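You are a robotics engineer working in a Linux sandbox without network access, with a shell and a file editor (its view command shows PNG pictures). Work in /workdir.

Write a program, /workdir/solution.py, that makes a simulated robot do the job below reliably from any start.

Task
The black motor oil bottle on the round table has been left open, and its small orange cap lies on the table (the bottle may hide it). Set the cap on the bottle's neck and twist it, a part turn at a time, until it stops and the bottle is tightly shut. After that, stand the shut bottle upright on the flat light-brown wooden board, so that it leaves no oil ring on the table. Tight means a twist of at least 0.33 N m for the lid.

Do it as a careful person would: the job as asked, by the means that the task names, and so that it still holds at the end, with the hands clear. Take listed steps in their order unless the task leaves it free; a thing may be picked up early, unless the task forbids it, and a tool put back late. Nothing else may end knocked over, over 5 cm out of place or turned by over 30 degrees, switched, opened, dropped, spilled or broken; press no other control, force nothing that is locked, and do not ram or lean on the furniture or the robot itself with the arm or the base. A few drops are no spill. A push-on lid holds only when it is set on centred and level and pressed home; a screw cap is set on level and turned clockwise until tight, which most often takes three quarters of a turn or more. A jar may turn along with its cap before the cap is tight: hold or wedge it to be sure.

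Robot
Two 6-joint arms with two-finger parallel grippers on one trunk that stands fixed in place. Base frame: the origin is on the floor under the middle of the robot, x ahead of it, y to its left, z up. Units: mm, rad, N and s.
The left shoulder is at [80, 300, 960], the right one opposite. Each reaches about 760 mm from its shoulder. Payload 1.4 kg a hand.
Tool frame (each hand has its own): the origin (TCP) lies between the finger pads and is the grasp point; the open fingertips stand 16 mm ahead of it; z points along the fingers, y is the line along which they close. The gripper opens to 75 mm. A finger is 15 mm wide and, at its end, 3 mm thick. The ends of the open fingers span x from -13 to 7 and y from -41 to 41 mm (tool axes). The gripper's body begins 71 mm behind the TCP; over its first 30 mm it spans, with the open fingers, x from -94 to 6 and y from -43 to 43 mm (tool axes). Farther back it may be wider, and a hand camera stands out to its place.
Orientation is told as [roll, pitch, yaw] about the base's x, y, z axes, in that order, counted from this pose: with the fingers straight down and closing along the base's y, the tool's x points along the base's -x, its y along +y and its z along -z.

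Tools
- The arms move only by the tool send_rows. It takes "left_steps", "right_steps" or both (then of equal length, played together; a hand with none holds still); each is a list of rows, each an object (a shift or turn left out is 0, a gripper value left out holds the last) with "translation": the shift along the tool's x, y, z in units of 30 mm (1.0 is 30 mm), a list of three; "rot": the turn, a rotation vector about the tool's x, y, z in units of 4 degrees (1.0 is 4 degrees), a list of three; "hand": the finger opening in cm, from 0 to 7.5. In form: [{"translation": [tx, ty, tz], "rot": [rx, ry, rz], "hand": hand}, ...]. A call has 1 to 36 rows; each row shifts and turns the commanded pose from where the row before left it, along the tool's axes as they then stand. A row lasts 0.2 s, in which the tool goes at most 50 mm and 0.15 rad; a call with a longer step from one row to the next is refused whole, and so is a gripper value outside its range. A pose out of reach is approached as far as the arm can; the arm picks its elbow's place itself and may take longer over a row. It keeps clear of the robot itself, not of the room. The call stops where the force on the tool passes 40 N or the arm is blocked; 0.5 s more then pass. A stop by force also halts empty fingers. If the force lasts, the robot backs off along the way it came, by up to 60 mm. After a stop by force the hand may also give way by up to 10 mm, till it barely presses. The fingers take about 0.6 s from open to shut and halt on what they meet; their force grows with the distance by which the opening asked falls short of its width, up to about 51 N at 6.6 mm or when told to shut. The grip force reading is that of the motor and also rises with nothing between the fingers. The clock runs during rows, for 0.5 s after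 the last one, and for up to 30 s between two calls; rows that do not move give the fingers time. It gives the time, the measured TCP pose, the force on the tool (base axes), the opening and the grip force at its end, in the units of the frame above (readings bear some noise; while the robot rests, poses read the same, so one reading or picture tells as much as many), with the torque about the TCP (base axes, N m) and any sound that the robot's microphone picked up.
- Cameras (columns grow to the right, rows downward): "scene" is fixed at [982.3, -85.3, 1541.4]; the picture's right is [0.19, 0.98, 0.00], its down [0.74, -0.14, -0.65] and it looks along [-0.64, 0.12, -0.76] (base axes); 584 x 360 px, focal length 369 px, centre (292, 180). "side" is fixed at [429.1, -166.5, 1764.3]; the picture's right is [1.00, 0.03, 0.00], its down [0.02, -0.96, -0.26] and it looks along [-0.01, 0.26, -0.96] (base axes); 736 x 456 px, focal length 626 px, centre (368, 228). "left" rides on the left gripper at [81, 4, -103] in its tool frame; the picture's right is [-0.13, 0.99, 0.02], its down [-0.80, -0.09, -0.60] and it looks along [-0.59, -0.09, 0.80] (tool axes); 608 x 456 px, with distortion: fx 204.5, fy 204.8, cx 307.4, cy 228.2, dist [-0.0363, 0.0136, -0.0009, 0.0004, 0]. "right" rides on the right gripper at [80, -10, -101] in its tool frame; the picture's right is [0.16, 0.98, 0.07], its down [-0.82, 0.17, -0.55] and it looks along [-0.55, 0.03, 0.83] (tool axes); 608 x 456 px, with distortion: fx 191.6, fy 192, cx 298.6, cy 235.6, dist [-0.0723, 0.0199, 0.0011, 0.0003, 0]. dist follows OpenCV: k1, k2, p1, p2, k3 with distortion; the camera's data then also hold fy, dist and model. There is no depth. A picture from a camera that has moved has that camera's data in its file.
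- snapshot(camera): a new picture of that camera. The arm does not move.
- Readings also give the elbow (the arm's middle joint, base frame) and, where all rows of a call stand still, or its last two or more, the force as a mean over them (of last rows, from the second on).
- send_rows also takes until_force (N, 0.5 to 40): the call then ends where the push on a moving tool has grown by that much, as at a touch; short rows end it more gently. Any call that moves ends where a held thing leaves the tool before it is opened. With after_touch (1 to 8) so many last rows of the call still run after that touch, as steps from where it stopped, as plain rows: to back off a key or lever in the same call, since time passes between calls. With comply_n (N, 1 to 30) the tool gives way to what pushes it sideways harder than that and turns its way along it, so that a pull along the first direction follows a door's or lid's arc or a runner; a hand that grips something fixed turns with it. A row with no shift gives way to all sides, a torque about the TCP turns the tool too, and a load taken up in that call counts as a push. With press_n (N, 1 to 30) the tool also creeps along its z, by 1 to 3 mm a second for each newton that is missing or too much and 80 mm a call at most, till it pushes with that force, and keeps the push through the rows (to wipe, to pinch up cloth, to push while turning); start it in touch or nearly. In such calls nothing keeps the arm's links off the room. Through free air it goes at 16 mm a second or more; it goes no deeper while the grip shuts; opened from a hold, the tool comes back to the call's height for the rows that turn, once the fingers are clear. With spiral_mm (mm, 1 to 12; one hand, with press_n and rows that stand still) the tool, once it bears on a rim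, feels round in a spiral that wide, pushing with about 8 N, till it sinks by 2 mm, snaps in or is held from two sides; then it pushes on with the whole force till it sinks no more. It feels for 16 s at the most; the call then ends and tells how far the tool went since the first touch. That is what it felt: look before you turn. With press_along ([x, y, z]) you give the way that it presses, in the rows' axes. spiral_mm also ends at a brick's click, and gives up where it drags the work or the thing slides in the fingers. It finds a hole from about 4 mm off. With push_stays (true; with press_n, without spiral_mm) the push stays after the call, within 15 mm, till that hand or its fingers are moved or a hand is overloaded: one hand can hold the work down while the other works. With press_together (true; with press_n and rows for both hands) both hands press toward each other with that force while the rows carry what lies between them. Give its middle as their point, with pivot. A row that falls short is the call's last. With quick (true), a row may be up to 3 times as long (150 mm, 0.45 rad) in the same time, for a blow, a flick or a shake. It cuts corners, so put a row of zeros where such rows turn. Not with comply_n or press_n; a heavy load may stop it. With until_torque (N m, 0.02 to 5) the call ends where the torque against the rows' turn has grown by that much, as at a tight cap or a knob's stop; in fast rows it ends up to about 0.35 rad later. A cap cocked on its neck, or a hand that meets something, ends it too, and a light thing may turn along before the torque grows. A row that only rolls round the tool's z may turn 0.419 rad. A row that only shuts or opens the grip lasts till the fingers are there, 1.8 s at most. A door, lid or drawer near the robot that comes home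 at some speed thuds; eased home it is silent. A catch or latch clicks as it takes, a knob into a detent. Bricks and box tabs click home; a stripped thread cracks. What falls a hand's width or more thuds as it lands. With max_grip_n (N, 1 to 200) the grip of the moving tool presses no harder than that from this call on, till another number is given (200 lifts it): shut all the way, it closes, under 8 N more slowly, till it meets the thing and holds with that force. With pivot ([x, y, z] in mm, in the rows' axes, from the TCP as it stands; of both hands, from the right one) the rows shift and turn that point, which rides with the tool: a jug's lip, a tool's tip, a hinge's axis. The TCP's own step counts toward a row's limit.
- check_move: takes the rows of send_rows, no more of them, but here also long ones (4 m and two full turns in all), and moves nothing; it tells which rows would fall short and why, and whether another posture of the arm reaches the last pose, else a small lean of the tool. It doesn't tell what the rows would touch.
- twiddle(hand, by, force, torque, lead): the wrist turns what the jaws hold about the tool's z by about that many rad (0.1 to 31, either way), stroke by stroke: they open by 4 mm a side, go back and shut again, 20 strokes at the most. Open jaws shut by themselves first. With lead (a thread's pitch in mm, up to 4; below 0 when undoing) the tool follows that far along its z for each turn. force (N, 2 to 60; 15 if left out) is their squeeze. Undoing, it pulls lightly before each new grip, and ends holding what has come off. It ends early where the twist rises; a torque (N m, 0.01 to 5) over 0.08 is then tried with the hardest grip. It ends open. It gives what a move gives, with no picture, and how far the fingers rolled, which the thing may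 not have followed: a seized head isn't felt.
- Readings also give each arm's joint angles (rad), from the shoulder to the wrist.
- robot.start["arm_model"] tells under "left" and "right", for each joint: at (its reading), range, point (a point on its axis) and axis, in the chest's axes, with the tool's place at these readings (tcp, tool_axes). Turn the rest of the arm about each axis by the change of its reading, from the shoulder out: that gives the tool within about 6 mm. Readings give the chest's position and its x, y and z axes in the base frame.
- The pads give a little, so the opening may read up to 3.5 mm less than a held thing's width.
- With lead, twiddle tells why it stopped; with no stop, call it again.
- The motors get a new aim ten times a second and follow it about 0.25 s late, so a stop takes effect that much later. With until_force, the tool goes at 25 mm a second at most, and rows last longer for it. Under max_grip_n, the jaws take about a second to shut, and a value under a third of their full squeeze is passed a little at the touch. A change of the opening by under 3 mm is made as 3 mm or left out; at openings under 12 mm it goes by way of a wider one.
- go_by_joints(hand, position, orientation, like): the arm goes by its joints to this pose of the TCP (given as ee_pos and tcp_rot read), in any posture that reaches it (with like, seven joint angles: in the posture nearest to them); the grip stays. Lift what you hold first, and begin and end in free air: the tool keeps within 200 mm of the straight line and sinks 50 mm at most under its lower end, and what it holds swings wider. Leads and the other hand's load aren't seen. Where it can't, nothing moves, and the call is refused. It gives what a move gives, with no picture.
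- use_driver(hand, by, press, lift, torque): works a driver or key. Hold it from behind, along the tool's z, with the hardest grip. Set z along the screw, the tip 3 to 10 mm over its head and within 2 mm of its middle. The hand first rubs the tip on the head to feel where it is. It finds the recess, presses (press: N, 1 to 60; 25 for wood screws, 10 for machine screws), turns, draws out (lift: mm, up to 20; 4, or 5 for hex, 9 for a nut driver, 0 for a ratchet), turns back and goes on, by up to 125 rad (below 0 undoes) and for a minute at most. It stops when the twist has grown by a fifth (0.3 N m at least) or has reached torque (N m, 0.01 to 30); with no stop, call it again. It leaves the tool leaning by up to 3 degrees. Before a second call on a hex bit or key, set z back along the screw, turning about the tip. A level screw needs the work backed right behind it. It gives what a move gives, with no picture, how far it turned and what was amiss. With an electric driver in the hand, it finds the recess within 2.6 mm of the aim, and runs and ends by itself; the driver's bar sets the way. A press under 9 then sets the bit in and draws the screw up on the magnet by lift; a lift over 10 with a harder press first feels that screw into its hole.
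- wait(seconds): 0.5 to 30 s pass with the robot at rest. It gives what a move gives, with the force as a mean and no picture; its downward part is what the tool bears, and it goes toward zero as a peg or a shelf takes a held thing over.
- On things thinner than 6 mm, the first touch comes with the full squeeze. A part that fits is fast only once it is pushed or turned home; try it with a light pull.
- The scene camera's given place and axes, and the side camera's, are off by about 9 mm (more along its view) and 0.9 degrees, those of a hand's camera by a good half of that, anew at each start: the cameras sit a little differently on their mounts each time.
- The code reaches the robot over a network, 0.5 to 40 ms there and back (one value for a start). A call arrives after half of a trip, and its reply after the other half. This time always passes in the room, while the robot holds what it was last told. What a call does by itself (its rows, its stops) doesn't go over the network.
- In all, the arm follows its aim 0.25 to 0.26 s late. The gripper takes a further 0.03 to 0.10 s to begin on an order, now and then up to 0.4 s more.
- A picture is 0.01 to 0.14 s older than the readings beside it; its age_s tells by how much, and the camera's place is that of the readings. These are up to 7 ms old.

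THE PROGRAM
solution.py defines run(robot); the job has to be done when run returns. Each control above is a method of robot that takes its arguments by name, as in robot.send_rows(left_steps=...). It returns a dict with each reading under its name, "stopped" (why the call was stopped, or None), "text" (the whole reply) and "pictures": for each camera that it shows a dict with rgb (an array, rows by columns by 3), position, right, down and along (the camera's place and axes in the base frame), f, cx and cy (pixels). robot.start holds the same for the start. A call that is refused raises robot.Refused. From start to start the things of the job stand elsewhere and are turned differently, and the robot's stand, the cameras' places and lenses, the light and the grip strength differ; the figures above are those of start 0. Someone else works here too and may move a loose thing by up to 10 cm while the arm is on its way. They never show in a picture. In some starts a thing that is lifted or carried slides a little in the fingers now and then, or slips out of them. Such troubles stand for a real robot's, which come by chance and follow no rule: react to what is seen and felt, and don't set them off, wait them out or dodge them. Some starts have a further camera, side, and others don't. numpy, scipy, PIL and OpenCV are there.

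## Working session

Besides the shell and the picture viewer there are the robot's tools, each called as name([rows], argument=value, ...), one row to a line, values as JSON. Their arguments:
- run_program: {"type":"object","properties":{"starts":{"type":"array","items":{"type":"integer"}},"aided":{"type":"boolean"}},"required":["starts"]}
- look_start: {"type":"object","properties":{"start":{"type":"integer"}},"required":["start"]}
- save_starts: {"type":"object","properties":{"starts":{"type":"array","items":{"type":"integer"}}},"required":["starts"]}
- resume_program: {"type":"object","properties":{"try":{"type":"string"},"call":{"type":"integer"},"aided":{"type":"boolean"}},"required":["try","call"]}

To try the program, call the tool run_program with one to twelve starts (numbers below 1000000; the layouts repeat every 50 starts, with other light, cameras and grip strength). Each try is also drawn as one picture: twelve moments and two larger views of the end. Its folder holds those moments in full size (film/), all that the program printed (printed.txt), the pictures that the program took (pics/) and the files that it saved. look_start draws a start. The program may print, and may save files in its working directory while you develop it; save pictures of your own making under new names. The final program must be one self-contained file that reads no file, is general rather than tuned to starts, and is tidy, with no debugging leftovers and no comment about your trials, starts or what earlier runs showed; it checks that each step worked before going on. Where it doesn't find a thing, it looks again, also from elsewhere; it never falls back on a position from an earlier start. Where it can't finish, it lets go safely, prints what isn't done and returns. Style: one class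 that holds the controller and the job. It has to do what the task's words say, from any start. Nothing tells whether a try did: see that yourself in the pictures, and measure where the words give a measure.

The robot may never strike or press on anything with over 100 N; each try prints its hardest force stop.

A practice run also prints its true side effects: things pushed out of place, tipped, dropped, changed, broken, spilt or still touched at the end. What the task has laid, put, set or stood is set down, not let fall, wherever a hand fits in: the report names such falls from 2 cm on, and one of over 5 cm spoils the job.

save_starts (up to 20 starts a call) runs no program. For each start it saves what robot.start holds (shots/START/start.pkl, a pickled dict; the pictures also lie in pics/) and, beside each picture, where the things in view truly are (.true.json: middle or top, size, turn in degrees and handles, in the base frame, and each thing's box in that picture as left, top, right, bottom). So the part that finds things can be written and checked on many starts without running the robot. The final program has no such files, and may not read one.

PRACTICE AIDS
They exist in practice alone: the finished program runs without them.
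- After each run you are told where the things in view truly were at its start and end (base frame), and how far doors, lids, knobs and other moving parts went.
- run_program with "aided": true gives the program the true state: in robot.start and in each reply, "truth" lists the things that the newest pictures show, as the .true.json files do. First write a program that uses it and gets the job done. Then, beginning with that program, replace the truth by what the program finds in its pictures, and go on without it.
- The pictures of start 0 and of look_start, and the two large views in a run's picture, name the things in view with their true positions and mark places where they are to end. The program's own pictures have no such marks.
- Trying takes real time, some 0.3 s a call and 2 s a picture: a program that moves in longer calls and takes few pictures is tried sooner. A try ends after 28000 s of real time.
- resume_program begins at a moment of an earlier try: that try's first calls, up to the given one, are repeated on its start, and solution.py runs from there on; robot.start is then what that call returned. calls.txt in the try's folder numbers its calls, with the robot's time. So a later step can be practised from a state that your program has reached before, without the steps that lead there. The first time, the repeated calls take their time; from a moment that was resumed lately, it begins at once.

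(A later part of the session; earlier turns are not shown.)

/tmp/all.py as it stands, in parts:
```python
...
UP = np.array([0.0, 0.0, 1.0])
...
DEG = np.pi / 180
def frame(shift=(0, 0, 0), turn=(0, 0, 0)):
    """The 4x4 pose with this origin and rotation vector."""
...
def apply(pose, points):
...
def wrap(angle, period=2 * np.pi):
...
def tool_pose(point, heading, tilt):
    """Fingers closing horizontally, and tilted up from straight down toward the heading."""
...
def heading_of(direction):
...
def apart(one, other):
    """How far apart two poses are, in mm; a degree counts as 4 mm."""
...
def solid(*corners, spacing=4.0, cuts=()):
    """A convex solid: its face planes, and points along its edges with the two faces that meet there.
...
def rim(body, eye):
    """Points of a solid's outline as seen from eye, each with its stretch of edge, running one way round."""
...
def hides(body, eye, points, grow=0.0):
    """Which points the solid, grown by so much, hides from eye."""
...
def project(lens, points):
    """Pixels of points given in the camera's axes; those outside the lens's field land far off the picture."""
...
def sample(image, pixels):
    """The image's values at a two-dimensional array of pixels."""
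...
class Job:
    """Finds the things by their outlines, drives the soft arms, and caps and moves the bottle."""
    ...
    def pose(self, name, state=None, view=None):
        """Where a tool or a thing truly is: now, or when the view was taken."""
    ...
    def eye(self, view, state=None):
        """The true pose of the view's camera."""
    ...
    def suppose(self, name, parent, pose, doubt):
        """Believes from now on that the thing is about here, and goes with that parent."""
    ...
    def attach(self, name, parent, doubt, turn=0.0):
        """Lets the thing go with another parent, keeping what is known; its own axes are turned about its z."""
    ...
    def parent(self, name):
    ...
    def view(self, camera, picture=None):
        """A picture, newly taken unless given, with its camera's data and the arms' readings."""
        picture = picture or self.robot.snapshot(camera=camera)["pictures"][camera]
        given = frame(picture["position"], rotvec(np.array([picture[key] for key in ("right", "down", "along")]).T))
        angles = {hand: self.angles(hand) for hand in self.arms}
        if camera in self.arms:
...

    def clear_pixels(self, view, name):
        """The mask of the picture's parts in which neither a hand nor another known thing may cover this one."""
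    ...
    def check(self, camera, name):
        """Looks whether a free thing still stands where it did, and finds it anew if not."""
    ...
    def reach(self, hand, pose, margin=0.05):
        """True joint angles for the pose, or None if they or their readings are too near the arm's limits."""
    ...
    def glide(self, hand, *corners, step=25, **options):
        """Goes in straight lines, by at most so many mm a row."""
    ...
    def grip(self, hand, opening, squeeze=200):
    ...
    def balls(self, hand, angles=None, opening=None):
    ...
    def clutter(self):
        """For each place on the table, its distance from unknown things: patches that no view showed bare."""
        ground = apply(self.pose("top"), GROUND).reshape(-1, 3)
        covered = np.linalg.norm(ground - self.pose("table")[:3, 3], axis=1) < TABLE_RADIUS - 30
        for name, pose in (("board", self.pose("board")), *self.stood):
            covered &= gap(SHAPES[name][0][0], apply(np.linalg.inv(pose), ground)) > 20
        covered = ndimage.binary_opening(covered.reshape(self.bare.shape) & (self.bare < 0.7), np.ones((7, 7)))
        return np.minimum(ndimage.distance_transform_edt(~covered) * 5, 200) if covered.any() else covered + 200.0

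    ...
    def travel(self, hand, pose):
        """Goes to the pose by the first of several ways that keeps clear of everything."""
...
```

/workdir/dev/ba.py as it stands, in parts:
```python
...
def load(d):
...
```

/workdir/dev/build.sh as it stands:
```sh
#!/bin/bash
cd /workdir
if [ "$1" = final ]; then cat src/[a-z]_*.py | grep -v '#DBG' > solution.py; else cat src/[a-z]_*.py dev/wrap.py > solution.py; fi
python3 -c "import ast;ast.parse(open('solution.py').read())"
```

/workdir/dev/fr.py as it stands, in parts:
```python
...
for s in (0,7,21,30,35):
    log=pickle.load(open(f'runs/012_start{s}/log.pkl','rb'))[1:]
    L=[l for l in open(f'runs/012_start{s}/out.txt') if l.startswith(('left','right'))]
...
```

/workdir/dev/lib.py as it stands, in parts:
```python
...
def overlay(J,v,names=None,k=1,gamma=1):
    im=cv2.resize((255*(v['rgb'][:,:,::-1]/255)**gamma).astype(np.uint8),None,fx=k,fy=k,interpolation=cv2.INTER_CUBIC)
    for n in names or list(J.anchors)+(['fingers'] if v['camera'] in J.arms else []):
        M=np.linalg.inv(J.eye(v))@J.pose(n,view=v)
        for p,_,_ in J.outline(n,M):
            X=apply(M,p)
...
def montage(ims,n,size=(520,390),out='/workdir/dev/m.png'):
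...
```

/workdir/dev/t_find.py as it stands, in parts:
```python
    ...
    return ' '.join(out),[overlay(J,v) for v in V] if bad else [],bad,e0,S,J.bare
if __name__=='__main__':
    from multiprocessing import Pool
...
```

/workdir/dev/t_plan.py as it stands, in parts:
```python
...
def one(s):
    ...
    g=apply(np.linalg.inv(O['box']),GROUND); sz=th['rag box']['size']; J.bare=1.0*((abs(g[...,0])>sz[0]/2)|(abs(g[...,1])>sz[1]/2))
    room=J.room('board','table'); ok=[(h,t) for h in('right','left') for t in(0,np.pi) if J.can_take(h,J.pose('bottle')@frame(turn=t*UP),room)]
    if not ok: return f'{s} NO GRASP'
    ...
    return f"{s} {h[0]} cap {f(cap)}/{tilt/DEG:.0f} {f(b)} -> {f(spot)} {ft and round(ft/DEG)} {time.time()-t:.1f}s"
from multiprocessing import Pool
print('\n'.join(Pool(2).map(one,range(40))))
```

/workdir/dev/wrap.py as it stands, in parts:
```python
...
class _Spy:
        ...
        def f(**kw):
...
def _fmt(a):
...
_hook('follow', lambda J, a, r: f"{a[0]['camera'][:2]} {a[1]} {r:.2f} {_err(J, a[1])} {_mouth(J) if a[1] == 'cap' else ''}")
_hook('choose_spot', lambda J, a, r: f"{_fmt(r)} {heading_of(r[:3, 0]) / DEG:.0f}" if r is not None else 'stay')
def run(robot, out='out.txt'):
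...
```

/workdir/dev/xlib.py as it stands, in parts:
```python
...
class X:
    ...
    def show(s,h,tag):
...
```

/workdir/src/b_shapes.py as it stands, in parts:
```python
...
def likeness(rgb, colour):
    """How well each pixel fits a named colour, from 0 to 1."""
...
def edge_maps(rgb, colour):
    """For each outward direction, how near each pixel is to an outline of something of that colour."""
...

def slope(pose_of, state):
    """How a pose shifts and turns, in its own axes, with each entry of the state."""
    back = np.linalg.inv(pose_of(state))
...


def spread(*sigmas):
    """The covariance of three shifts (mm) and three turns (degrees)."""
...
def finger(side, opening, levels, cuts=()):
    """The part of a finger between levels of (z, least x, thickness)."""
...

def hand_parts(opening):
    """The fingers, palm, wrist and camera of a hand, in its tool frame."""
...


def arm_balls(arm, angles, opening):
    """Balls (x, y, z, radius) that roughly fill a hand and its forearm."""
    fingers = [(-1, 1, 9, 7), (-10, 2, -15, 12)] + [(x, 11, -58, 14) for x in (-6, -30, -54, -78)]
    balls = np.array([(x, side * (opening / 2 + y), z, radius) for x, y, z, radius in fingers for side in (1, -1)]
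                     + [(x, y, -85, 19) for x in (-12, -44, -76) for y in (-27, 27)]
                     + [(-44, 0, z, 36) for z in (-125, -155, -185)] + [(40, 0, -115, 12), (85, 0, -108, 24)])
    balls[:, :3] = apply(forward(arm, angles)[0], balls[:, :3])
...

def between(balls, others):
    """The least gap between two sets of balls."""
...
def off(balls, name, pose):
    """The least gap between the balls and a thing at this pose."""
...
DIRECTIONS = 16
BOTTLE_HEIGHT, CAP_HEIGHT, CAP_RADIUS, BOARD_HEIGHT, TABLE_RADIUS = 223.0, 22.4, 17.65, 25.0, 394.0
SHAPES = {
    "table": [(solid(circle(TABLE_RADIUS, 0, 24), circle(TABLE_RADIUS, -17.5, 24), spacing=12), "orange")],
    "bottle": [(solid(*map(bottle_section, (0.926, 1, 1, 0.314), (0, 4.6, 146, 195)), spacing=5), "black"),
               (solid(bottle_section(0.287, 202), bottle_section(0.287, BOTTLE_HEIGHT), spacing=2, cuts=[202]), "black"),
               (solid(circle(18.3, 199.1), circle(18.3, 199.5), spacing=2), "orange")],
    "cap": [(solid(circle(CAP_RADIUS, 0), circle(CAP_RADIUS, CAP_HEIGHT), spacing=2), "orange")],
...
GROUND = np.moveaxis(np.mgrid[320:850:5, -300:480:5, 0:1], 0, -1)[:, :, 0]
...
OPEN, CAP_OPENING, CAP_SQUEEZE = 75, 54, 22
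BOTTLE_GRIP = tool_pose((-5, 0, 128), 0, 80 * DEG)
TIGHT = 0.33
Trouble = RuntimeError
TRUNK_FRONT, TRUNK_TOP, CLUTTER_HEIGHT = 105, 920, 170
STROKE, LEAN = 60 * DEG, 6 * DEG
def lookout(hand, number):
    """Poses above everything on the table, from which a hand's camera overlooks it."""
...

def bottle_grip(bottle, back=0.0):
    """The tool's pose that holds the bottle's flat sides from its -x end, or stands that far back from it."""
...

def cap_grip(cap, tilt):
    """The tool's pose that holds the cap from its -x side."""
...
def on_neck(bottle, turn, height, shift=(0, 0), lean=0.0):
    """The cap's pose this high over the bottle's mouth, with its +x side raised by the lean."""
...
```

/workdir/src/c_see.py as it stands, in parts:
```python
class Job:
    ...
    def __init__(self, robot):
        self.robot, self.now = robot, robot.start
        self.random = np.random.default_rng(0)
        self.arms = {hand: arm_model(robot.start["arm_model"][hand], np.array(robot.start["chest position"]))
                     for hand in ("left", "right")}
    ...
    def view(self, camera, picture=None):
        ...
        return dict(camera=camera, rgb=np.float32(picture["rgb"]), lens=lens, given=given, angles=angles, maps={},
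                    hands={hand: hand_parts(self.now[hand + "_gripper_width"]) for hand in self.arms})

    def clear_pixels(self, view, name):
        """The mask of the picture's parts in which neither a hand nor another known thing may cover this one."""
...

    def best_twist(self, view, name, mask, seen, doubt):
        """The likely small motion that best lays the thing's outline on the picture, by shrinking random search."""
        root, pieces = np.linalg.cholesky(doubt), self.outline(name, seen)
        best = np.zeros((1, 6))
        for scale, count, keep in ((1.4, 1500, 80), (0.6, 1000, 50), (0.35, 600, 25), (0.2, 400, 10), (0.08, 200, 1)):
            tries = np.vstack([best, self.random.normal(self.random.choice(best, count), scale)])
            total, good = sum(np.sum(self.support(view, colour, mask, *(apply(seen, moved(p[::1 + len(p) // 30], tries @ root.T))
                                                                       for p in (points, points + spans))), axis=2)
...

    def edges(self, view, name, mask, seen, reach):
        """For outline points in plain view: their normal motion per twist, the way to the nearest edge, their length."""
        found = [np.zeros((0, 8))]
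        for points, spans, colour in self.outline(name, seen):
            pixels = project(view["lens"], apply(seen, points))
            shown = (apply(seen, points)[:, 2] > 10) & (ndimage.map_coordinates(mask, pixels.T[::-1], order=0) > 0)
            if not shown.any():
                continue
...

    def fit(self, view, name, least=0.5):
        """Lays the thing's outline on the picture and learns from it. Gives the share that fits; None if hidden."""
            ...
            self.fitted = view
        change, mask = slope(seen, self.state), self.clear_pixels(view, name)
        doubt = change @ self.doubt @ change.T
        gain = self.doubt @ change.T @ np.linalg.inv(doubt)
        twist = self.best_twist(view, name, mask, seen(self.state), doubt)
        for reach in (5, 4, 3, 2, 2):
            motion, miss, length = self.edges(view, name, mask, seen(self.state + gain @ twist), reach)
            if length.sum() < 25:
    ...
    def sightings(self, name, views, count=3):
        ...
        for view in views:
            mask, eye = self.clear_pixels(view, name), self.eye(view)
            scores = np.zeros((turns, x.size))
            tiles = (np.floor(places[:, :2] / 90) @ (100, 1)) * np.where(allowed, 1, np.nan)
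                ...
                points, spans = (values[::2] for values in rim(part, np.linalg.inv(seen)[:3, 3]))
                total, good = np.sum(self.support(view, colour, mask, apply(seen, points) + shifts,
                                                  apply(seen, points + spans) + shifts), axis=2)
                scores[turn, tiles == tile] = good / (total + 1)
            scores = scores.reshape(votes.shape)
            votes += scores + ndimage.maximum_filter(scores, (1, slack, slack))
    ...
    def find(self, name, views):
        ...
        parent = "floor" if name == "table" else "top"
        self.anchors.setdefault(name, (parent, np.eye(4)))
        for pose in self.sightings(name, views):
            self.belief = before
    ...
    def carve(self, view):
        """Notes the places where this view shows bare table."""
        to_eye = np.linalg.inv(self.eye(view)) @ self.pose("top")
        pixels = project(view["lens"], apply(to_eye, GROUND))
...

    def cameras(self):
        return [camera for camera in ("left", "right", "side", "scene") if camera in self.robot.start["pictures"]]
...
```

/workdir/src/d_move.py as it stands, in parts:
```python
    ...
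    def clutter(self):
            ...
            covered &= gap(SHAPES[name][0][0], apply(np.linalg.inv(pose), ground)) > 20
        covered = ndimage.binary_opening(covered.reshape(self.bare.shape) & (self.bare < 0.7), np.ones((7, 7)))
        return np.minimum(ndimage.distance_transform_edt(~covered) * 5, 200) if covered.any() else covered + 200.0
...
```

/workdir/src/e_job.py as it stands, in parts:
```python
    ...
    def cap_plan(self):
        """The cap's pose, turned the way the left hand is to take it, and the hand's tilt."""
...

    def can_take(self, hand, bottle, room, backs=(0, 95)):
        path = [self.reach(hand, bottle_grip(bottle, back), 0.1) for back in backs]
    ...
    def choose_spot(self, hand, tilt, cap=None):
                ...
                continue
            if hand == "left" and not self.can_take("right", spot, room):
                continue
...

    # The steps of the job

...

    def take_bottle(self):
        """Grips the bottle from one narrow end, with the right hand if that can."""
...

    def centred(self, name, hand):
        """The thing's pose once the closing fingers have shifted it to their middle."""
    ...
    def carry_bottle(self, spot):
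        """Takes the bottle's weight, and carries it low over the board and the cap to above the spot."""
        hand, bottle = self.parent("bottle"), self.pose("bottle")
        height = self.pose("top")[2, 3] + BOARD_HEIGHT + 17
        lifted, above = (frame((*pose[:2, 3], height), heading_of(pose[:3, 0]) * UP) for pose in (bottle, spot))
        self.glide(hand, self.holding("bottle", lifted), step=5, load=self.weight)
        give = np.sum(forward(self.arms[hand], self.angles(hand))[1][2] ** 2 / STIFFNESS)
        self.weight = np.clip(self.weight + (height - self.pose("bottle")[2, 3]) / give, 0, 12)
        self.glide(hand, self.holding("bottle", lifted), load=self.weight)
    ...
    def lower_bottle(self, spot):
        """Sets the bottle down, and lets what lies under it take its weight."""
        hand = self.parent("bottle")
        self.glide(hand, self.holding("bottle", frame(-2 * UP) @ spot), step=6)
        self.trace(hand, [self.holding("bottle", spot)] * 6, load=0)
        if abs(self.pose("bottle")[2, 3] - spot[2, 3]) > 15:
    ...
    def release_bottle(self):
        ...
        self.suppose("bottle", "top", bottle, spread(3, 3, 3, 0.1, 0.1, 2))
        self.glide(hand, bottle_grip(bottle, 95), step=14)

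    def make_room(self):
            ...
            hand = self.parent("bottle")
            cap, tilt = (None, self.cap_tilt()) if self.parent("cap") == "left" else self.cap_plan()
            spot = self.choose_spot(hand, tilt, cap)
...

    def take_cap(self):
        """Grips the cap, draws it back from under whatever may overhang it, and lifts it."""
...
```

View /workdir/dev/m.png

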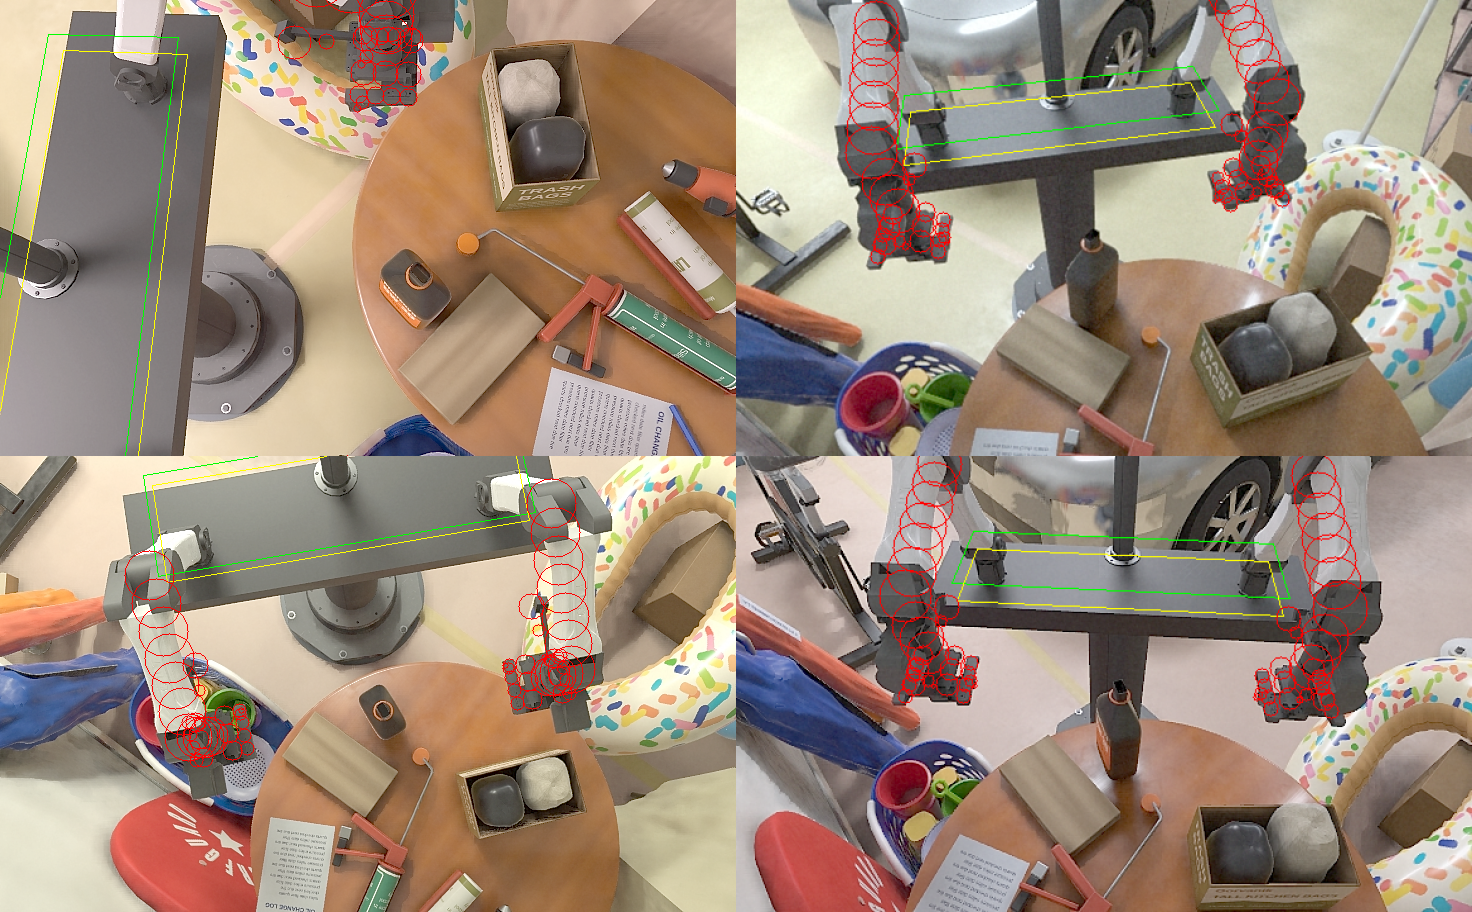

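```bash
cd /workdir/dev; python3 - <<'E'
p='/workdir/src/b_shapes.py'; s=open(p).read()
s=s.replace("105, 920, 170","170, 855, 170").replace("BOTTLE_GRIP = tool_pose((-5, 0, 128), 0, 80 * DEG)","FLAT, STEEP = 80 * DEG, 65 * DEG  # tilts of a hand on the bottle; only the flat one leaves the neck free")
a=s.index('def bottle_grip'); b=s.index('def cap_grip')
s=s[:a]+'''def bottle_grip(bottle, tilt, back=0.0):
    """The tool's pose that holds the bottle's flat sides from its -x end, or is that far back on its way there."""
    return bottle @ tool_pose((-6 - back, 0, 130 + 0.25 * back), 0, tilt - 0.1 * DEG * back)


'''+s[b:]
s=s.replace("(85, 0, -108, 24)","(86, 0, -110, 21)")
open(p,'w').write(s)
p='/workdir/src/e_job.py'; s=open(p).read()
a=s.index('    def can_take'); b=s.index('    # The steps of the job')
s=s[:a]+'''    def can_take(self, hand, bottle, tilt, room, spare=1.0):
        path = [self.reach(hand, bottle_grip(bottle, tilt, back), 0.07 * spare) for back in (0, 90)]
        return all(angles is not None for angles in path) and all(room(self.balls(hand, angles, OPEN)) > 8 for angles in path)

    def first_turn(self, bottle, tilt, spare=1.0):
        """The cap's turn on the neck from which the left hand can twist a whole stroke, clear of the right; or None."""
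        holder = self.reach("right", bottle_grip(bottle, FLAT), 0)
        for turn in np.array([-40, -50, -60]) * DEG:
            path = [self.reach("left", cap_grip(on_neck(bottle, turn - stroke, height), tilt), 0.05 * spare)
                    for stroke in (0, STROKE) for height in (-25, 30)]
            if holder is None or any(angles is None for angles in path):
                return None
            if between(self.balls("left", path[0], CAP_OPENING), self.balls("right", holder, 62)) > 5 * spare:
                return turn
        return None

    def choose_spot(self, hand, tilt):
        """The best near place for the held bottle, and what it allows.

        0: the right hand can hold on there while the left fetches the cap and twists it on; 1: only while it
        fetches the cap; 2: the left can fetch the cap once the bottle is let go.
        """
        def rank(spot, spare):
            if (off(fetch, "bottle", spot) < 13 * spare or not self.can_take(hand, spot, tilt, room, spare)
                    or not self.can_take("right", spot, FLAT, room, spare)):
                return 3
            if between(fetch, self.balls("right", self.reach("right", bottle_grip(spot, FLAT)), 62)) < 13 * spare:
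                return 2
            return 0 if self.first_turn(spot, cap_tilt, spare) is not None else 3 if fetched else 1

        fetched, room = self.parent("cap") != "top", self.room("board")
        if fetched:
            fetch, cap_tilt = np.zeros((1, 4)), self.tilt("cap") if self.parent("cap") == "left" else 35 * DEG
        else:
            cap, cap_tilt = self.cap_plan()
            path = [self.reach("left", cap_grip(cap @ frame(shift), cap_tilt), 0) for shift in ((0, 0, 0), (-32, 0, 0), (-32, 0, 75))]
            fetch = np.vstack([self.balls("left", angles, CAP_OPENING) for angles in path if angles is not None])
        here, middle = self.upright(self.pose("bottle")), self.pose("table")[:3, 3]
        best = (rank(here, 1.0), here) if hand == "right" and tilt == FLAT else (3, None)
        floor_room = room if fetched else self.room("board", "cap")
        places = apply(self.pose("top"), GROUND[:56:2, ::2]).reshape(-1, 3)
        options = itertools.product(places[np.linalg.norm(places - middle, axis=1) < TABLE_RADIUS], np.arange(0, 71, 10) * DEG)
        for place, heading in sorted(options, key=lambda option: np.linalg.norm(option[0] - here[:3, 3]) + 40 * abs(option[1] - 0.6)):
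            if best[0] == 0:
                break
            spot = frame(place, heading * UP)
            foot = np.c_[apply(spot, [(-22, 0, 10), (0, 0, 10), (22, 0, 10)]), np.full(3, 32)]
            if np.linalg.norm(foot[:, :3] - middle, axis=1).max() < TABLE_RADIUS - 42 and floor_room(foot) > 12:
                best = min(best, (rank(spot, 1.7), spot), key=lambda option: option[0])
        if best[0] == 3:
            raise Trouble("there is no place for the bottle that both hands reach")
        return best

    def upright(self, pose, height=0.0):
        return frame((*pose[:2, 3], self.pose("top")[2, 3] + height), heading_of(pose[:3, 0]) * UP)

    def tilt(self, name):
        """The tilt at which a thing is held."""
        return np.arccos(-self.pose(self.parent(name))[:3, 2] @ self.pose(name)[:3, 2])

'''+s[b:]
a=s.index('    def take_bottle'); b=s.index('    def centred')
s=s[:a]+'''    def bottle_plan(self):
        """The hand, its tilt, and the end of the bottle from which it can be taken."""
        room = self.room("board", "table")
        grips = [("right", FLAT)] + [("left", FLAT), ("left", STEEP)] * (self.parent("cap") != "left") + [("right", STEEP)]
        for (hand, tilt), turn in itertools.product(grips, (0, np.pi)):
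            if self.can_take(hand, self.pose("bottle") @ frame(turn=turn * UP), tilt, room):
                return hand, tilt, turn
        raise Trouble("neither hand can take the bottle")

    def take_bottle(self):
        """Grips the bottle from one narrow end, looking twice on the way in."""
        hand, tilt, turn = self.bottle_plan()
        self.attach("bottle", "top", spread(0, 0, 0, 0, 0, 0), turn)
        other, planned = "left" if hand == "right" else "right", self.pose("bottle")
        self.travel(other, lookout(other, 0))
        self.travel(hand, bottle_grip(planned, tilt, 90))
        for back in (72, 0):
            self.check(hand, "bottle")
            if apart(planned, self.pose("bottle")) > 25:
                raise Trouble("the bottle has moved")
            self.glide(hand, bottle_grip(self.pose("bottle"), tilt, back), step=12)
        if not 55 < self.grip(hand, 0) < 68:
            raise Trouble("the bottle is not between the fingers")
        self.suppose("bottle", hand, self.centred("bottle", hand), spread(2, 0.7, 1.5, 1, 1, 1))

'''+s[b:]
s=s.replace('''        hand, bottle = self.parent("bottle"), self.pose("bottle")
        height = self.pose("top")[2, 3] + BOARD_HEIGHT + 17
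        lifted, above = (frame((*pose[:2, 3], height), heading_of(pose[:3, 0]) * UP) for pose in (bottle, spot))
''','''        hand = self.parent("bottle")
        lifted, above = (self.upright(pose, BOARD_HEIGHT + 17) for pose in (self.pose("bottle"), spot))
''').replace("(height - self.pose(\"bottle\")[2, 3]) / give","(lifted - self.pose(\"bottle\"))[2, 3] / give")
s=s.replace('''        hand, bottle = self.parent("bottle"), self.pose("bottle")
        self.grip(hand, OPEN)''','''        hand, bottle, tilt = self.parent("bottle"), self.pose("bottle"), self.tilt("bottle")
        self.grip(hand, OPEN)''').replace("bottle_grip(bottle, 95)","bottle_grip(bottle, tilt, 90)")
a=s.index('            hand = self.parent("bottle")\n            cap, tilt'); b=s.index('    def take_cap')
s=s[:a]+'''            hand, tilt = self.parent("bottle"), FLAT if self.tilt("bottle") > (FLAT + STEEP) / 2 else STEEP
            rank, spot = self.choose_spot(hand, tilt)
            if apart(spot, self.upright(self.pose("bottle"))) > 1:
                self.carry_bottle(spot)
                self.lower_bottle(spot)
            if hand == "right" and tilt == FLAT and rank < 2:
                return
            self.release_bottle()
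            self.check(hand, "bottle")
            if rank == 2:
                self.travel(hand, lookout(hand, 0))
                return

'''+s[b:]
s=s.replace("self.cap_tilt()",'self.tilt("cap")').replace('self.can_take("right", spot, room)','self.can_take("right", spot, FLAT, room)')
open(p,'w').write(s)
s=open('wrap.py').read()
s=s.replace('''f"{_fmt(r)} {heading_of(r[:3, 0]) / DEG:.0f}" if r is not None else 'stay')''','''f"{r[0]} {_fmt(r[1])} {heading_of(r[1][:3, 0]) / DEG:.0f}")''')
open('wrap.py','w').write(s)
s=open('t_plan.py').read()
a=s.index("    room=J.room"); b=s.index("from multi")
s=s[:a]+'''    try:
        h,tl,tu=J.bottle_plan(); J.attach('bottle','top',np.zeros((6,6)),tu); b=J.pose('bottle'); f=lambda p:f"{p[:2,3].astype(int)}{heading_of(p[:3,0])/DEG:.0f}"
        r,spot=J.choose_spot(h,tl)
    except Trouble as e: return f'{s} {e}'
    return f"{s} {h[0]}{tl/DEG:.0f} {f(spot)} r{r}"
'''+s[b:].replace("'\\n'","' | '")
open('t_plan.py','w').write(s)
E
python3 t_plan.py; ./build.sh
```

```text
0 l80 [490 -10]30 r0 | 1 r80 [492  33]20 r0 | 2 r80 [500  30]30 r0 | 3 l80 [510  40]30 r0 | 4 neither hand can take the bottle | 5 l80 [480  60]20 r0 | 6 r80 [500  70]30 r0 | 7 r80 [450 -10]30 r0 | 8 r80 [450   0]50 r0 | 9 r80 [530  30]40 r0 | 10 r80 [510  40]30 r0 | 11 r80 [490  80]30 r0 | 12 l80 [560 210]20 r2 | 13 l80 [530  70]40 r0 | 14 r80 [530 -30]30 r1 | 15 r80 [430  50]30 r0 | 16 r80 [480  90]30 r0 | 17 r80 [460  70]30 r0 | 18 r80 [460  70]20 r0 | 19 r80 [550 180]30 r2 | 20 r80 [470 -20]40 r0 | 21 r80 [500 -30]30 r1 | 22 l80 [470  30]30 r0 | 23 r80 [420 -20]50 r0 | 24 l65 [460  50]30 r0 | 25 l80 [470  20]30 r0 | 26 r80 [490 -10]40 r0 | 27 r80 [460   0]30 r0 | 28 l80 [500  30]30 r0 | 29 r80 [430  10]30 r0 | 30 l80 [480  20]30 r0 | 31 r80 [440   0]40 r0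 | 32 r80 [520 -10]40 r1 | 33 l80 [510  30]30 r0 | 34 l80 [510  20]30 r1 | 35 r80 [470 -10]30 r0 | 36 l80 [480 -10]30 r0 | 37 r80 [430 -10]30 r0 | 38 r80 [470  40]20 r0 | 39 r80 [500   0]40 r0
```

run_program(starts=[18], aided=true)

```text
start 18: the program ran to its end; ended at 6 s after 2 calls; force stops 0; side effects: none; picture: runs/015_start18/film.png
truly, at the start (base frame, mm): motor oil bottle middle [462.0, 120.0, 844.0], turned -163.0 degrees; teak step middle [575.0, -7.0, 745.0], turned 52.0 degrees; rag bundle middle [624.0, 401.0, 816.0]; lid middle [576.0, 166.0, 743.0], turned -60.0 degrees; trash bag roll middle [660.0, 309.0, 811.0], turned -78.0 degrees; rag box middle [645.0, 357.0, 798.0], turned -78.0 degrees; red caulk gun rod middle [706.0, 132.0, 762.0], slid to -0.0 (shut 0.0, open 160.0)
truly, at the end (base frame, mm): motor oil bottle middle [462.0, 120.0, 844.0], turned -163.0 degrees; teak step middle [575.0, -7.0, 745.0], turned 52.0 degrees; rag bundle middle [624.0, 401.0, 816.0]; trash bag roll middle [660.0, 309.0, 811.0], turned -78.0 degrees; lid middle [576.0, 166.0, 743.0], turned -60.0 degrees; rag box middle [645.0, 357.0, 798.0], turned -78.0 degrees
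truly, parts that move: red caulk gun rod slides from 0 (shut) to 160 (open) mm: -0 at the start, -0 to -0 on the way, -0 at the end
```

```bash
cd /workdir; cat runs/014*/out.txt | cut -c1-200 | head -90
```

```text
cat: 'runs/014*/out.txt': No such file or directory
```

```bash
cd /workdir; cat > dev/last.sh <<'E'
#!/bin/bash
# prints the folders of the newest run call (or those of one start in it)
n=$(ls /workdir/runs | sort | tail -1 | cut -d_ -f1); ls -d /workdir/runs/${n}_start${1:-*}
E
chmod +x dev/last.sh; cat $(dev/last.sh)/out.txt | cut -c1-200 | head -90
```

```text
 1 drive l [ 350  290 1025] d[-0.7  0.3 -0.9] 
 2 drive r [ 350 -290 1025] d[-0.9 -0.6 -0.3] 
#2 t=6 survey 
CRASH ^^^^^^^^^^^^^^^^^^^^^
  File "solution.py", line 711, in travel
    room = self.room("table", "board", "bottle", *(other for other in self.arms if other != hand))
  File "solution.py", line 700, in room
    clutter, top = self.clutter(), self.pose("top")[2, 3]
                   ~~~~~~~~~~~~^^
  File "solution.py", line 691, in clutter
    for name, pose in (("board", self.pose("board")), *self.stood):
                                 ~~~~~~~~~^^^^^^^^^
  File "solution.py", line 380, in pose
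    parent, base = (view["camera"], np.eye(4)) if name == "fingers" else self.anchors[name]
                                                                         ~~~~~~~~~~~~^^^^^^
KeyError: 'board'

END 5.7    cpu 1
```

```bash
cd /workdir; python3 - <<'E'
p='/workdir/src/d_move.py'; s=open(p).read()
s=s.replace('in (("board", self.pose("board")), *self.stood):','in self.stood:').replace("& (self.bare < 0.7),","& (self.bare < 0.7) & self.bare.any(),")
open(p,'w').write(s)
E
dev/build.sh
```

```text
(no output)
```

run_program(starts=[18], aided=true)

```text
start 18: the program ran to its end; ended at 75 s after 34 calls; force stops 0; side effects: table oil is still touched; table oil/cap is still touched; picture: runs/016_start18/film.png
truly, at the start (base frame, mm): motor oil bottle middle [462.0, 120.0, 844.0], turned -163.0 degrees; teak step middle [575.0, -7.0, 745.0], turned 52.0 degrees; rag bundle middle [624.0, 401.0, 816.0]; lid middle [576.0, 166.0, 743.0], turned -60.0 degrees; trash bag roll middle [660.0, 309.0, 811.0], turned -78.0 degrees; rag box middle [645.0, 357.0, 798.0], turned -78.0 degrees; red caulk gun rod middle [706.0, 132.0, 762.0], slid to -0.0 (shut 0.0, open 160.0)
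truly, at the end (base frame, mm): motor oil bottle middle [447.0, 79.0, 844.0], turned -140.0 degrees; teak step middle [575.0, -7.0, 745.0], turned 52.0 degrees; lid middle [445.0, 79.0, 976.0], turned -47.0 degrees; red caulk gun rod middle [706.0, 127.0, 762.0], slid to 0.5 (shut 0.0, open 160.0); trash bag roll middle [660.0, 309.0, 811.0], turned -78.0 degrees; chuck key middle [748.0, -11.0, 740.0], turned 162.0 degrees; red caulk gun trigger middle [764.0, 25.0, 762.0], turned to -0.0 degrees (shut 0.0, open 24.0); rag box middle [645.0, 357.0, 798.0], turned -78.0 degrees; rag bundle middle [624.0, 401.0, 816.0]; red caulk gun middle [845.0, 17.0, 762.0], turned -25.0 degrees; service leaflet middle [794.0, -110.0, 733.0], its own corners [[708.0, -23.0, 733.0], [683.0, -161.0, 733.0], [879.0, -197.0, 733.0], [905.0, -59.0, 732.0]], 100% lying open
truly, parts that move: red caulk gun rod slides from 0 (shut) to 160 (open) mm: -0 at the start, -0 to 0.5 on the way, 0.5 at the end; red caulk gun trigger turns from 0 (shut) to 24 (open) degrees: -0 at the start, -0 to -0 on the way, -0 at the end
```

```bash
cd /workdir; cat $(dev/last.sh)/out.txt | cut -c1-200 | head -90
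```

```text
 1 drive l [ 350  290 1025] d[-1.  -0.1  0.1] 
 2 drive r [ 350 -290 1025] d[-1.4 -0.   1. ] 
#2 t=6 survey 
 3 drive l [ 440  180 1025] d[0.1 1.  0.1] 
 4 drive r [ 420 -200 1025] d[-1.4 -0.3 -1.1] 
 8 find bottle True [0.78, 0.98, 0.98, 0.49] bottle@[462 120 844]y-163t0 e[10  2 -1]-0
 8 find table True [0.65, 0.77, 0.61, 0.83] 
 8 find board True [0.97, 1.0, 0.96, 1.0] board@[575  -7 745]y52t0 e[12  0 -2]-1
 8 find cap True [0.92, 0.89] cap@[576 166 743]y-60t0 e[13  2 -2]
#8 t=11 take_bottle
 9 drive l [ 350  290 1025] d[-0.3 -0.1  0.5] 
 10 drive r [380  96 883] d[-1.2  0.3  0. ] 
 11 follow ri bottle 0.88 bottle@[462 120 844]y-163t0 e[11  3 -1]-0 
 12 drive r [398 100 880] d[-1.  -0.4 -0.8] 
 13 follow ri bottle 0.87 bottle@[462 120 844]y-163t0 e[11  3 -1]-0 
 14 drive r [468 121 861] d[-1.3  1.1  0.2] 
 15 grip r 0 -> 62.1 g=51.1
 15 choose_spot 0 [460  80 731] 40
#15 t=31 carry_bottle [460  80 731]
 16 drive r [467 122 904] d[ -2.6  -1.2 -11.8] bottle@[459 119 871]y-163t3 e[11  3  2]-0 W=4.3
 17 drive r [467 122 904] d[ 0.2  0.9 -0.7] bottle@[461 123 882]y-163t2 e[12  2  2]-0 W=5.6
 18 drive r [455  76 904] d[0.1 2.6 2.4] bottle@[447  81 885]y-140t1 e[13  2  2]+0 W=5.6
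#18 t=39 lower_bottle [460  80 731]
 19 drive r [455  76 860] d[0.5 2.5 7.6] bottle@[448  81 848]y-140t1 e[13  2  1]+0 W=5.6
 20 drive r [455  76 862] d[-0.9  1.   0.7] bottle@[447  80 844]y-140t1 e[12  1 -1]+0
#20 t=44 take_cap
 21 grip l 54 -> 54.1 g=0.0
 22 drive l [557 176 827] d[-0.8  0.4  0.8] 
 23 follow le cap 0.76 cap@[576 166 743]y-60t0 e[13  3  0] 
 24 drive l [570 173 780] d[-1.2  0.6  1. ] 
 25 follow le cap 0.73 cap@[576 166 743]y-60t0 e[12  3  0] 
 26 drive l [584 170 753] d[-0.1  0.2  1.8] 
 27 grip l 0 -> 34.7 g=19.2
 28 drive l [553 178 816] d[-1.2  1.2 -4.9] cap@[543 174 799]y-61t1 e[13  4  0]
 28 choose_spot 0 [460  81 732] 40
#28 t=62 seat_cap
 29 drive l [ 458   84 1008] d[-1.4  0.9 -3.1] Mz=0.02,-0.01 mouth[-0.6  1.9 26.9]ax[ 0.1 -0.8] cap@[447  81 993]y-106t1 e[11  0  1]
 30 follow le bottle 0.84 bottle@[447  79 844]y-140t1 e[13  1  1]-1 
 30 follow le cap 0.76 cap@[447  81 993]y-106t1 e[11  2  1] mouth[-0.1  4.2 27.2]ax[-0.2 -1.9]
 31 drive l [ 457   80 1003] d[-0.   1.  -0.8] Mz=-0.08,0.0 mouth[ 0.5  1.  24.2]ax[ 0.1 -0.1] cap@[449  78 990]y-47t1 e[11  3  2]
 32 follow le bottle 0.74 bottle@[447  79 844]y-140t1 e[13  2  1]-0 
 32 follow le cap 0.77 cap@[449  78 990]y-47t1 e[12  2  1] mouth[-1.4 -3.2 23.6]ax[-0.7 -0.9]
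 33 drive l [452  80 988] d[ 0.3 -0.  -0.1] Mz=-0.02,0.03 mouth[-2.9 -0.1  9.9]ax[-5.9 -0.2] cap@[445  79 976]y-47t6 e[12  2  2]
 34 follow le bottle 0.46 bottle@[447  79 844]y-140t1 e[13  2  1]-0 
CRASH Traceback (most recent call last):
  File "solution.py", line 1069, in run
    try: J.work()
         ~~~~~~^^
  File "solution.py", line 1010, in work
    self.twist_cap(self.seat_cap())
                   ~~~~~~~~~~~~~^^
  File "solution.py", line 1050, in g
    r = f(J, *a, **k)
  File "solution.py", line 951, in seat_cap
    self.look_at_neck()
    ~~~~~~~~~~~~~~~~~^^
  File "solution.py", line 933, in look_at_neck
    raise Trouble(f"the {name} is not seen at the left hand")
RuntimeError: the bottle is not seen at the left hand

END 74.6 bottle@[447  79 844]y-140t1 e[13  2  1]-0 cap@[445  79 976]y-47t6 e[12  2  2] board@[575  -7 745]y52t0 e[15  1 -1]-1 cpu 8
```

```bash
cd /workdir; cat > dev/replay.py <<'E'
"""replay.py RUN [call[:zoom]...]: reruns the current source on a logged try; overlays at these snapshot calls."""
from lib import *
import lib,io,contextlib
exec(open('/workdir/dev/wrap.py').read(),lib.__dict__)
class Done(BaseException): pass
class Fake:
    class Refused(Exception): pass
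    def __init__(s,log,want,cb): s.log=log; s.i=0; s.start=log[0][2]; s.want=want; s.cb=cb; s.pending=[]
    def flush(s):
        for i,J,v in s.pending: s.cb(i,J,v)
        s.pending=[]
    def __getattr__(s,n):
        def f(**kw):
            if n!='snapshot':
                s.flush()
                if s.want and s.i>=max(s.want): raise Done
            s.i+=1
            if s.i>=len(s.log) or s.log[s.i][0]!=n or kw.get('camera')!=s.log[s.i][1].get('camera'): print('DIVERGED',s.i); raise Done
            return s.log[s.i][2]
        return f
_view=Job.view
def replay(d,want=(),cb=None):
    F=Fake(pickle.load(open(d+'/log.pkl','rb')),want,cb)
    def view(J,c,p=None):
        v=_view(J,c,p); F.J=J
        if F.i in want: F.pending.append((F.i,J,v))
        return v
    Job.view=view; out=io.StringIO()
    with contextlib.redirect_stdout(out):
        try: lib.run(F,None)
        except Done: pass
        F.flush()
    return out.getvalue(),F
if __name__=='__main__':
    d=glob.glob('/workdir/runs/'+sys.argv[1]+'*')[0] if '_start' not in sys.argv[1] else '/workdir/runs/'+sys.argv[1]; W={int(a.split(':')[0]):a.split(':')[1:] for a in sys.argv[2:]}; ims=[]
    def cb(i,J,v):
        k=int(W[i][0]) if W[i] else 1; im=overlay(J,v,None,k,.65)
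        m=cv2.resize(J.clear_pixels(v,'bottle'),None,fx=k,fy=k,interpolation=0); im[cv2.Canny(m*255,50,100)>0]=(255,0,255)
        if W[i]:
            n=W[i][1] if len(W[i])>1 else 'bottle'; c=(project(v['lens'],apply(np.linalg.inv(J.eye(v))@J.pose(n,view=v),UP*(200 if n=='bottle' else 10)))*k).astype(int)
            im=cv2.getRectSubPix(im,(520,390),(float(c[0])+.5,float(c[1])+.5))
        cv2.putText(im,str(i),(5,20),0,.7,(0,0,255),2); ims.append(im)
    out,F=replay(d,W,cb); open('/workdir/dev/replay.txt','w').write(out)
    if ims: montage(ims,min(3,len(ims)))
E
cd dev; python3 replay.py 016 30 32 34 30:3 32:3 34:3 23:4:cap 25:4:cap 13
```

```text
(no output)
```

View /workdir/dev/m.png

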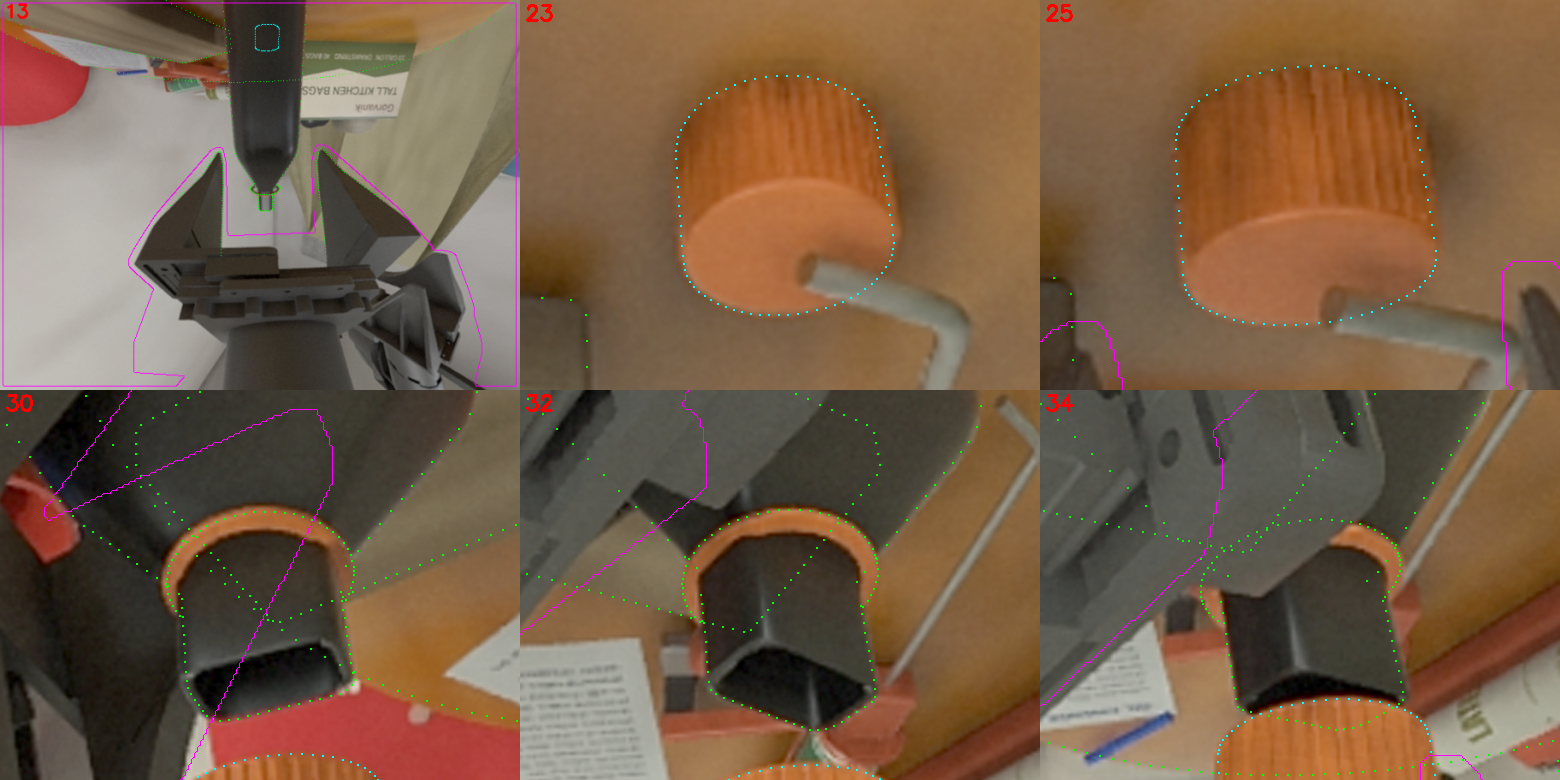

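```bash
cd /workdir; python3 - <<'E'
p='/workdir/src/c_see.py'; s=open(p).read()
a=s.index('    def clear_pixels'); b=s.index('    def best_twist')
s=s[:a]+'''    def uncovered(self, view, name, points, dark=False):
        """Which points of a thing no hand or other thing covers; a dark outline is also lost in front of a hand."""
        covers = [(hand, part, 3, 2 if dark else 1) for hand, parts in view["hands"].items() for part in parts
                  if hand != view["camera"] or name != "fingers" and (name, self.parent(name)) != ("cap", hand)]
        covers += [(other, part, 1, 1) for other in ("bottle", "cap", "board") if other != name and other in self.anchors
                   for part, _ in SHAPES[other]]
        eye, shown = self.eye(view)[:3, 3], np.ones(len(points), bool)
        for owner, part, grow, beyond in covers:
            back = np.linalg.inv(self.pose(owner, view=view))
            shown &= ~hides(part, apply(back, eye), apply(back, eye + (points - eye) * beyond), grow)
        return shown

    def outline(self, view, name, state):
        """The thing's pose in the camera's axes, and the stretches of each part's outline that should show."""
        pose = self.pose(name, state, view)
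        seen, pieces = np.linalg.inv(self.eye(view, state)) @ pose, []
        eye = np.linalg.inv(seen)[:3, 3]
        for part, colour in SHAPES[name]:
            points, spans = rim(part, eye)
            shown = self.uncovered(view, name, apply(pose, points), colour == "black")
            for other, other_colour in SHAPES[name]:
                if other is not part and other_colour != "orange":
                    shown &= ~hides(other, eye, eye + (points - eye) * (3 if colour == other_colour else 1), 0.3)
            pieces.append((points[shown], spans[shown], colour))
        return seen, pieces

'''+s[b:]
a=s.index('    def best_twist'); b=s.index('    def fit(')
body=s[a:b]; s=s[:a]+s[b:]
s=s.replace("change, mask = slope(seen, self.state), self.clear_pixels(view, name)","change = slope(seen, self.state)")
s=s.replace("self.best_twist(view, name, mask, seen(self.state), doubt)","best_twist(view, *self.outline(view, name, self.state), doubt)")
s=s.replace("self.edges(view, name, mask, seen(self.state + gain @ twist), reach)","edges(view, *self.outline(view, name, self.state + gain @ twist), reach)")
s=s.replace("mask, eye = self.clear_pixels(view, name), self.eye(view)\n            scores = np.zeros((turns, x.size))","eye, scores = self.eye(view), np.zeros((turns, x.size))")
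s=s.replace("self.support(view, colour, mask, apply(seen, points) + shifts,\n                                                  apply","support(view, colour, apply(seen, points) + shifts, apply")
s=s.replace("scores = scores.reshape(votes.shape)",'scores = (scores * (self.uncovered(view, name, places + 10 * UP) if name == "cap" else 1)).reshape(votes.shape)')
a=s.index('        to_eye = np.linalg.inv(self.eye(view)) @ self.pose("top")'); b=s.index('    def cameras')
s=s[:a]+'''        ground = apply(self.pose("top"), GROUND)
        pixels, shown = in_picture(view, apply(np.linalg.inv(self.eye(view)), ground))
        shown &= self.uncovered(view, "cap", ground.reshape(-1, 3)).reshape(shown.shape)
        self.bare += likeness(sample(view["rgb"], pixels), "orange") * shown

'''+s[b:]
s=s.replace('''hands={hand: hand_parts(self.now[hand + "_gripper_width"]) for''','''hands={hand: hand_parts(self.now[hand + "_gripper_width"], hand != camera) for''').replace("        self.random = np.random.default_rng(0)\n","")
s=s.replace('        self.anchors.setdefault(name, (parent, np.eye(4)))\n','')
open(p,'w').write(s)
p='/workdir/src/b_shapes.py'; s=open(p).read()
body=''.join(l[4:] if l.strip() else l for l in body.splitlines(True))
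body=body.replace("(self, view, name, mask, seen, ","(view, seen, pieces, ").replace("root, pieces = np.linalg.cholesky(doubt), self.outline(name, seen)\n    best = np.zeros((1, 6))","root, best, random = np.linalg.cholesky(doubt), np.zeros((1, 6)), np.random.default_rng(0)").replace("self.random","random").replace("self.support(view, colour, mask,","support(view, colour,").replace("self.outline(name, seen)","pieces").replace("\ndef edges","\n\ndef edges")
body=body.replace('''        pixels = project(view["lens"], apply(seen, points))
        shown = (apply(seen, points)[:, 2] > 10) & (ndimage.map_coordinates(mask, pixels.T[::-1], order=0) > 0)
''','''        pixels, shown = in_picture(view, apply(seen, points))
''')
s=s.replace("def slope(",'''def in_picture(view, points):
    """The pixels of points given in the camera's axes, and which of them lie in the picture."""
    pixels, size = project(view["lens"], points), np.array(view["rgb"].shape[1::-1])
    inside = np.clip(pixels, 4, size - 5)
    return inside, (inside == pixels).all(axis=-1) & (points[..., 2] > 10)


def support(view, colour, points, ends):
    """For stretches of outline in the camera's axes: their lengths, and how much the picture speaks for each."""
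    if colour not in view["maps"]:
        view["maps"][colour] = edge_maps(view["rgb"], colour)
    pixels, shown = in_picture(view, points)
    dx, dy = np.moveaxis(project(view["lens"], ends) - pixels, -1, 0)
    column, row = np.moveaxis(pixels.round().astype(int), -1, 0)
    direction = np.round(np.arctan2(-dx, dy) * DIRECTIONS / (2 * np.pi)).astype(int) % DIRECTIONS
    length = np.minimum(np.hypot(dx, dy), 6)
    return length, length * shown * (view["maps"][colour][direction, row, column] / 252 - 0.4)


'''+body+"\ndef slope(")
a=s.index('def hand_parts'); b=s.index('def arm_balls')
s=s[:a]+'''def hand_parts(opening, with_camera):
    """The fingers, palm, wrist and camera of a hand, in its tool frame."""
    half = opening / 2 + 25
    boxes = [((-94, 6), (-half, half), (-55, -78)), ((-94, 6), (-43, 43), (-78, -100)), ((-80, -8), (-36, 36), (-100, -215))]
    boxes += [((70, 100), (-18, 18), (-98, -125))] * with_camera
    return ([finger(side, opening, [(15, -6, 2.5), (4, -16, 4), (-55, -58, 25)]) for side in (1, -1)]
            + [solid(list(itertools.product(*box)), spacing=100) for box in boxes])


'''+s[b:]
s=s.replace("[(x, 11, -58, 14) for x in (-6, -30, -54, -78)]","[(x, 12, -66, 16) for x in (-7, -31, -56, -81)]")
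open(p,'w').write(s)
s=open('dev/lib.py').read()
s=s.replace("        M=np.linalg.inv(J.eye(v))@J.pose(n,view=v)\n        for p,_,_ in J.outline(n,M):","        M,pieces=J.outline(v,n,J.state)\n        for p,_,_ in pieces:").replace("if v['camera'] in J.arms else","if v['camera'] in J.arms and J.now[v['camera']+'_gripper_width']>74 else")
open('dev/lib.py','w').write(s)
s=open('dev/replay.py').read()
s=''.join(l for l in s.splitlines(True) if 'clear_pixels' not in l)
open('dev/replay.py','w').write(s)
E
cd dev; python3 replay.py 016; grep -E "follow|find|CRASH|DIV|Error" replay.txt; ./build.sh
```

```text
 8 find bottle True [0.78, 1.0, 0.95, 0.49] bottle@[462 120 844]y-163t0 e[ 9  1 -1]-0
 8 find table True [0.65, 0.76, 0.61, 0.83] 
 8 find board True [0.96, 1.0, 0.96, 0.94] board@[575  -7 745]y52t0 e[12  1 -2]-1
 8 find cap True [0.52, 0.63, 0.45, 0.68] cap@[576 166 743]y-60t0 e[ 196 -142   -1]
 11 follow ri bottle 0.89 bottle@[462 120 844]y-163t0 e[10  3  0]-1 
 13 follow ri bottle 0.87 bottle@[462 120 844]y-163t0 e[11  3 -1]-0 
CRASH Traceback (most recent call last):
RuntimeError: the cap is out of reach
```

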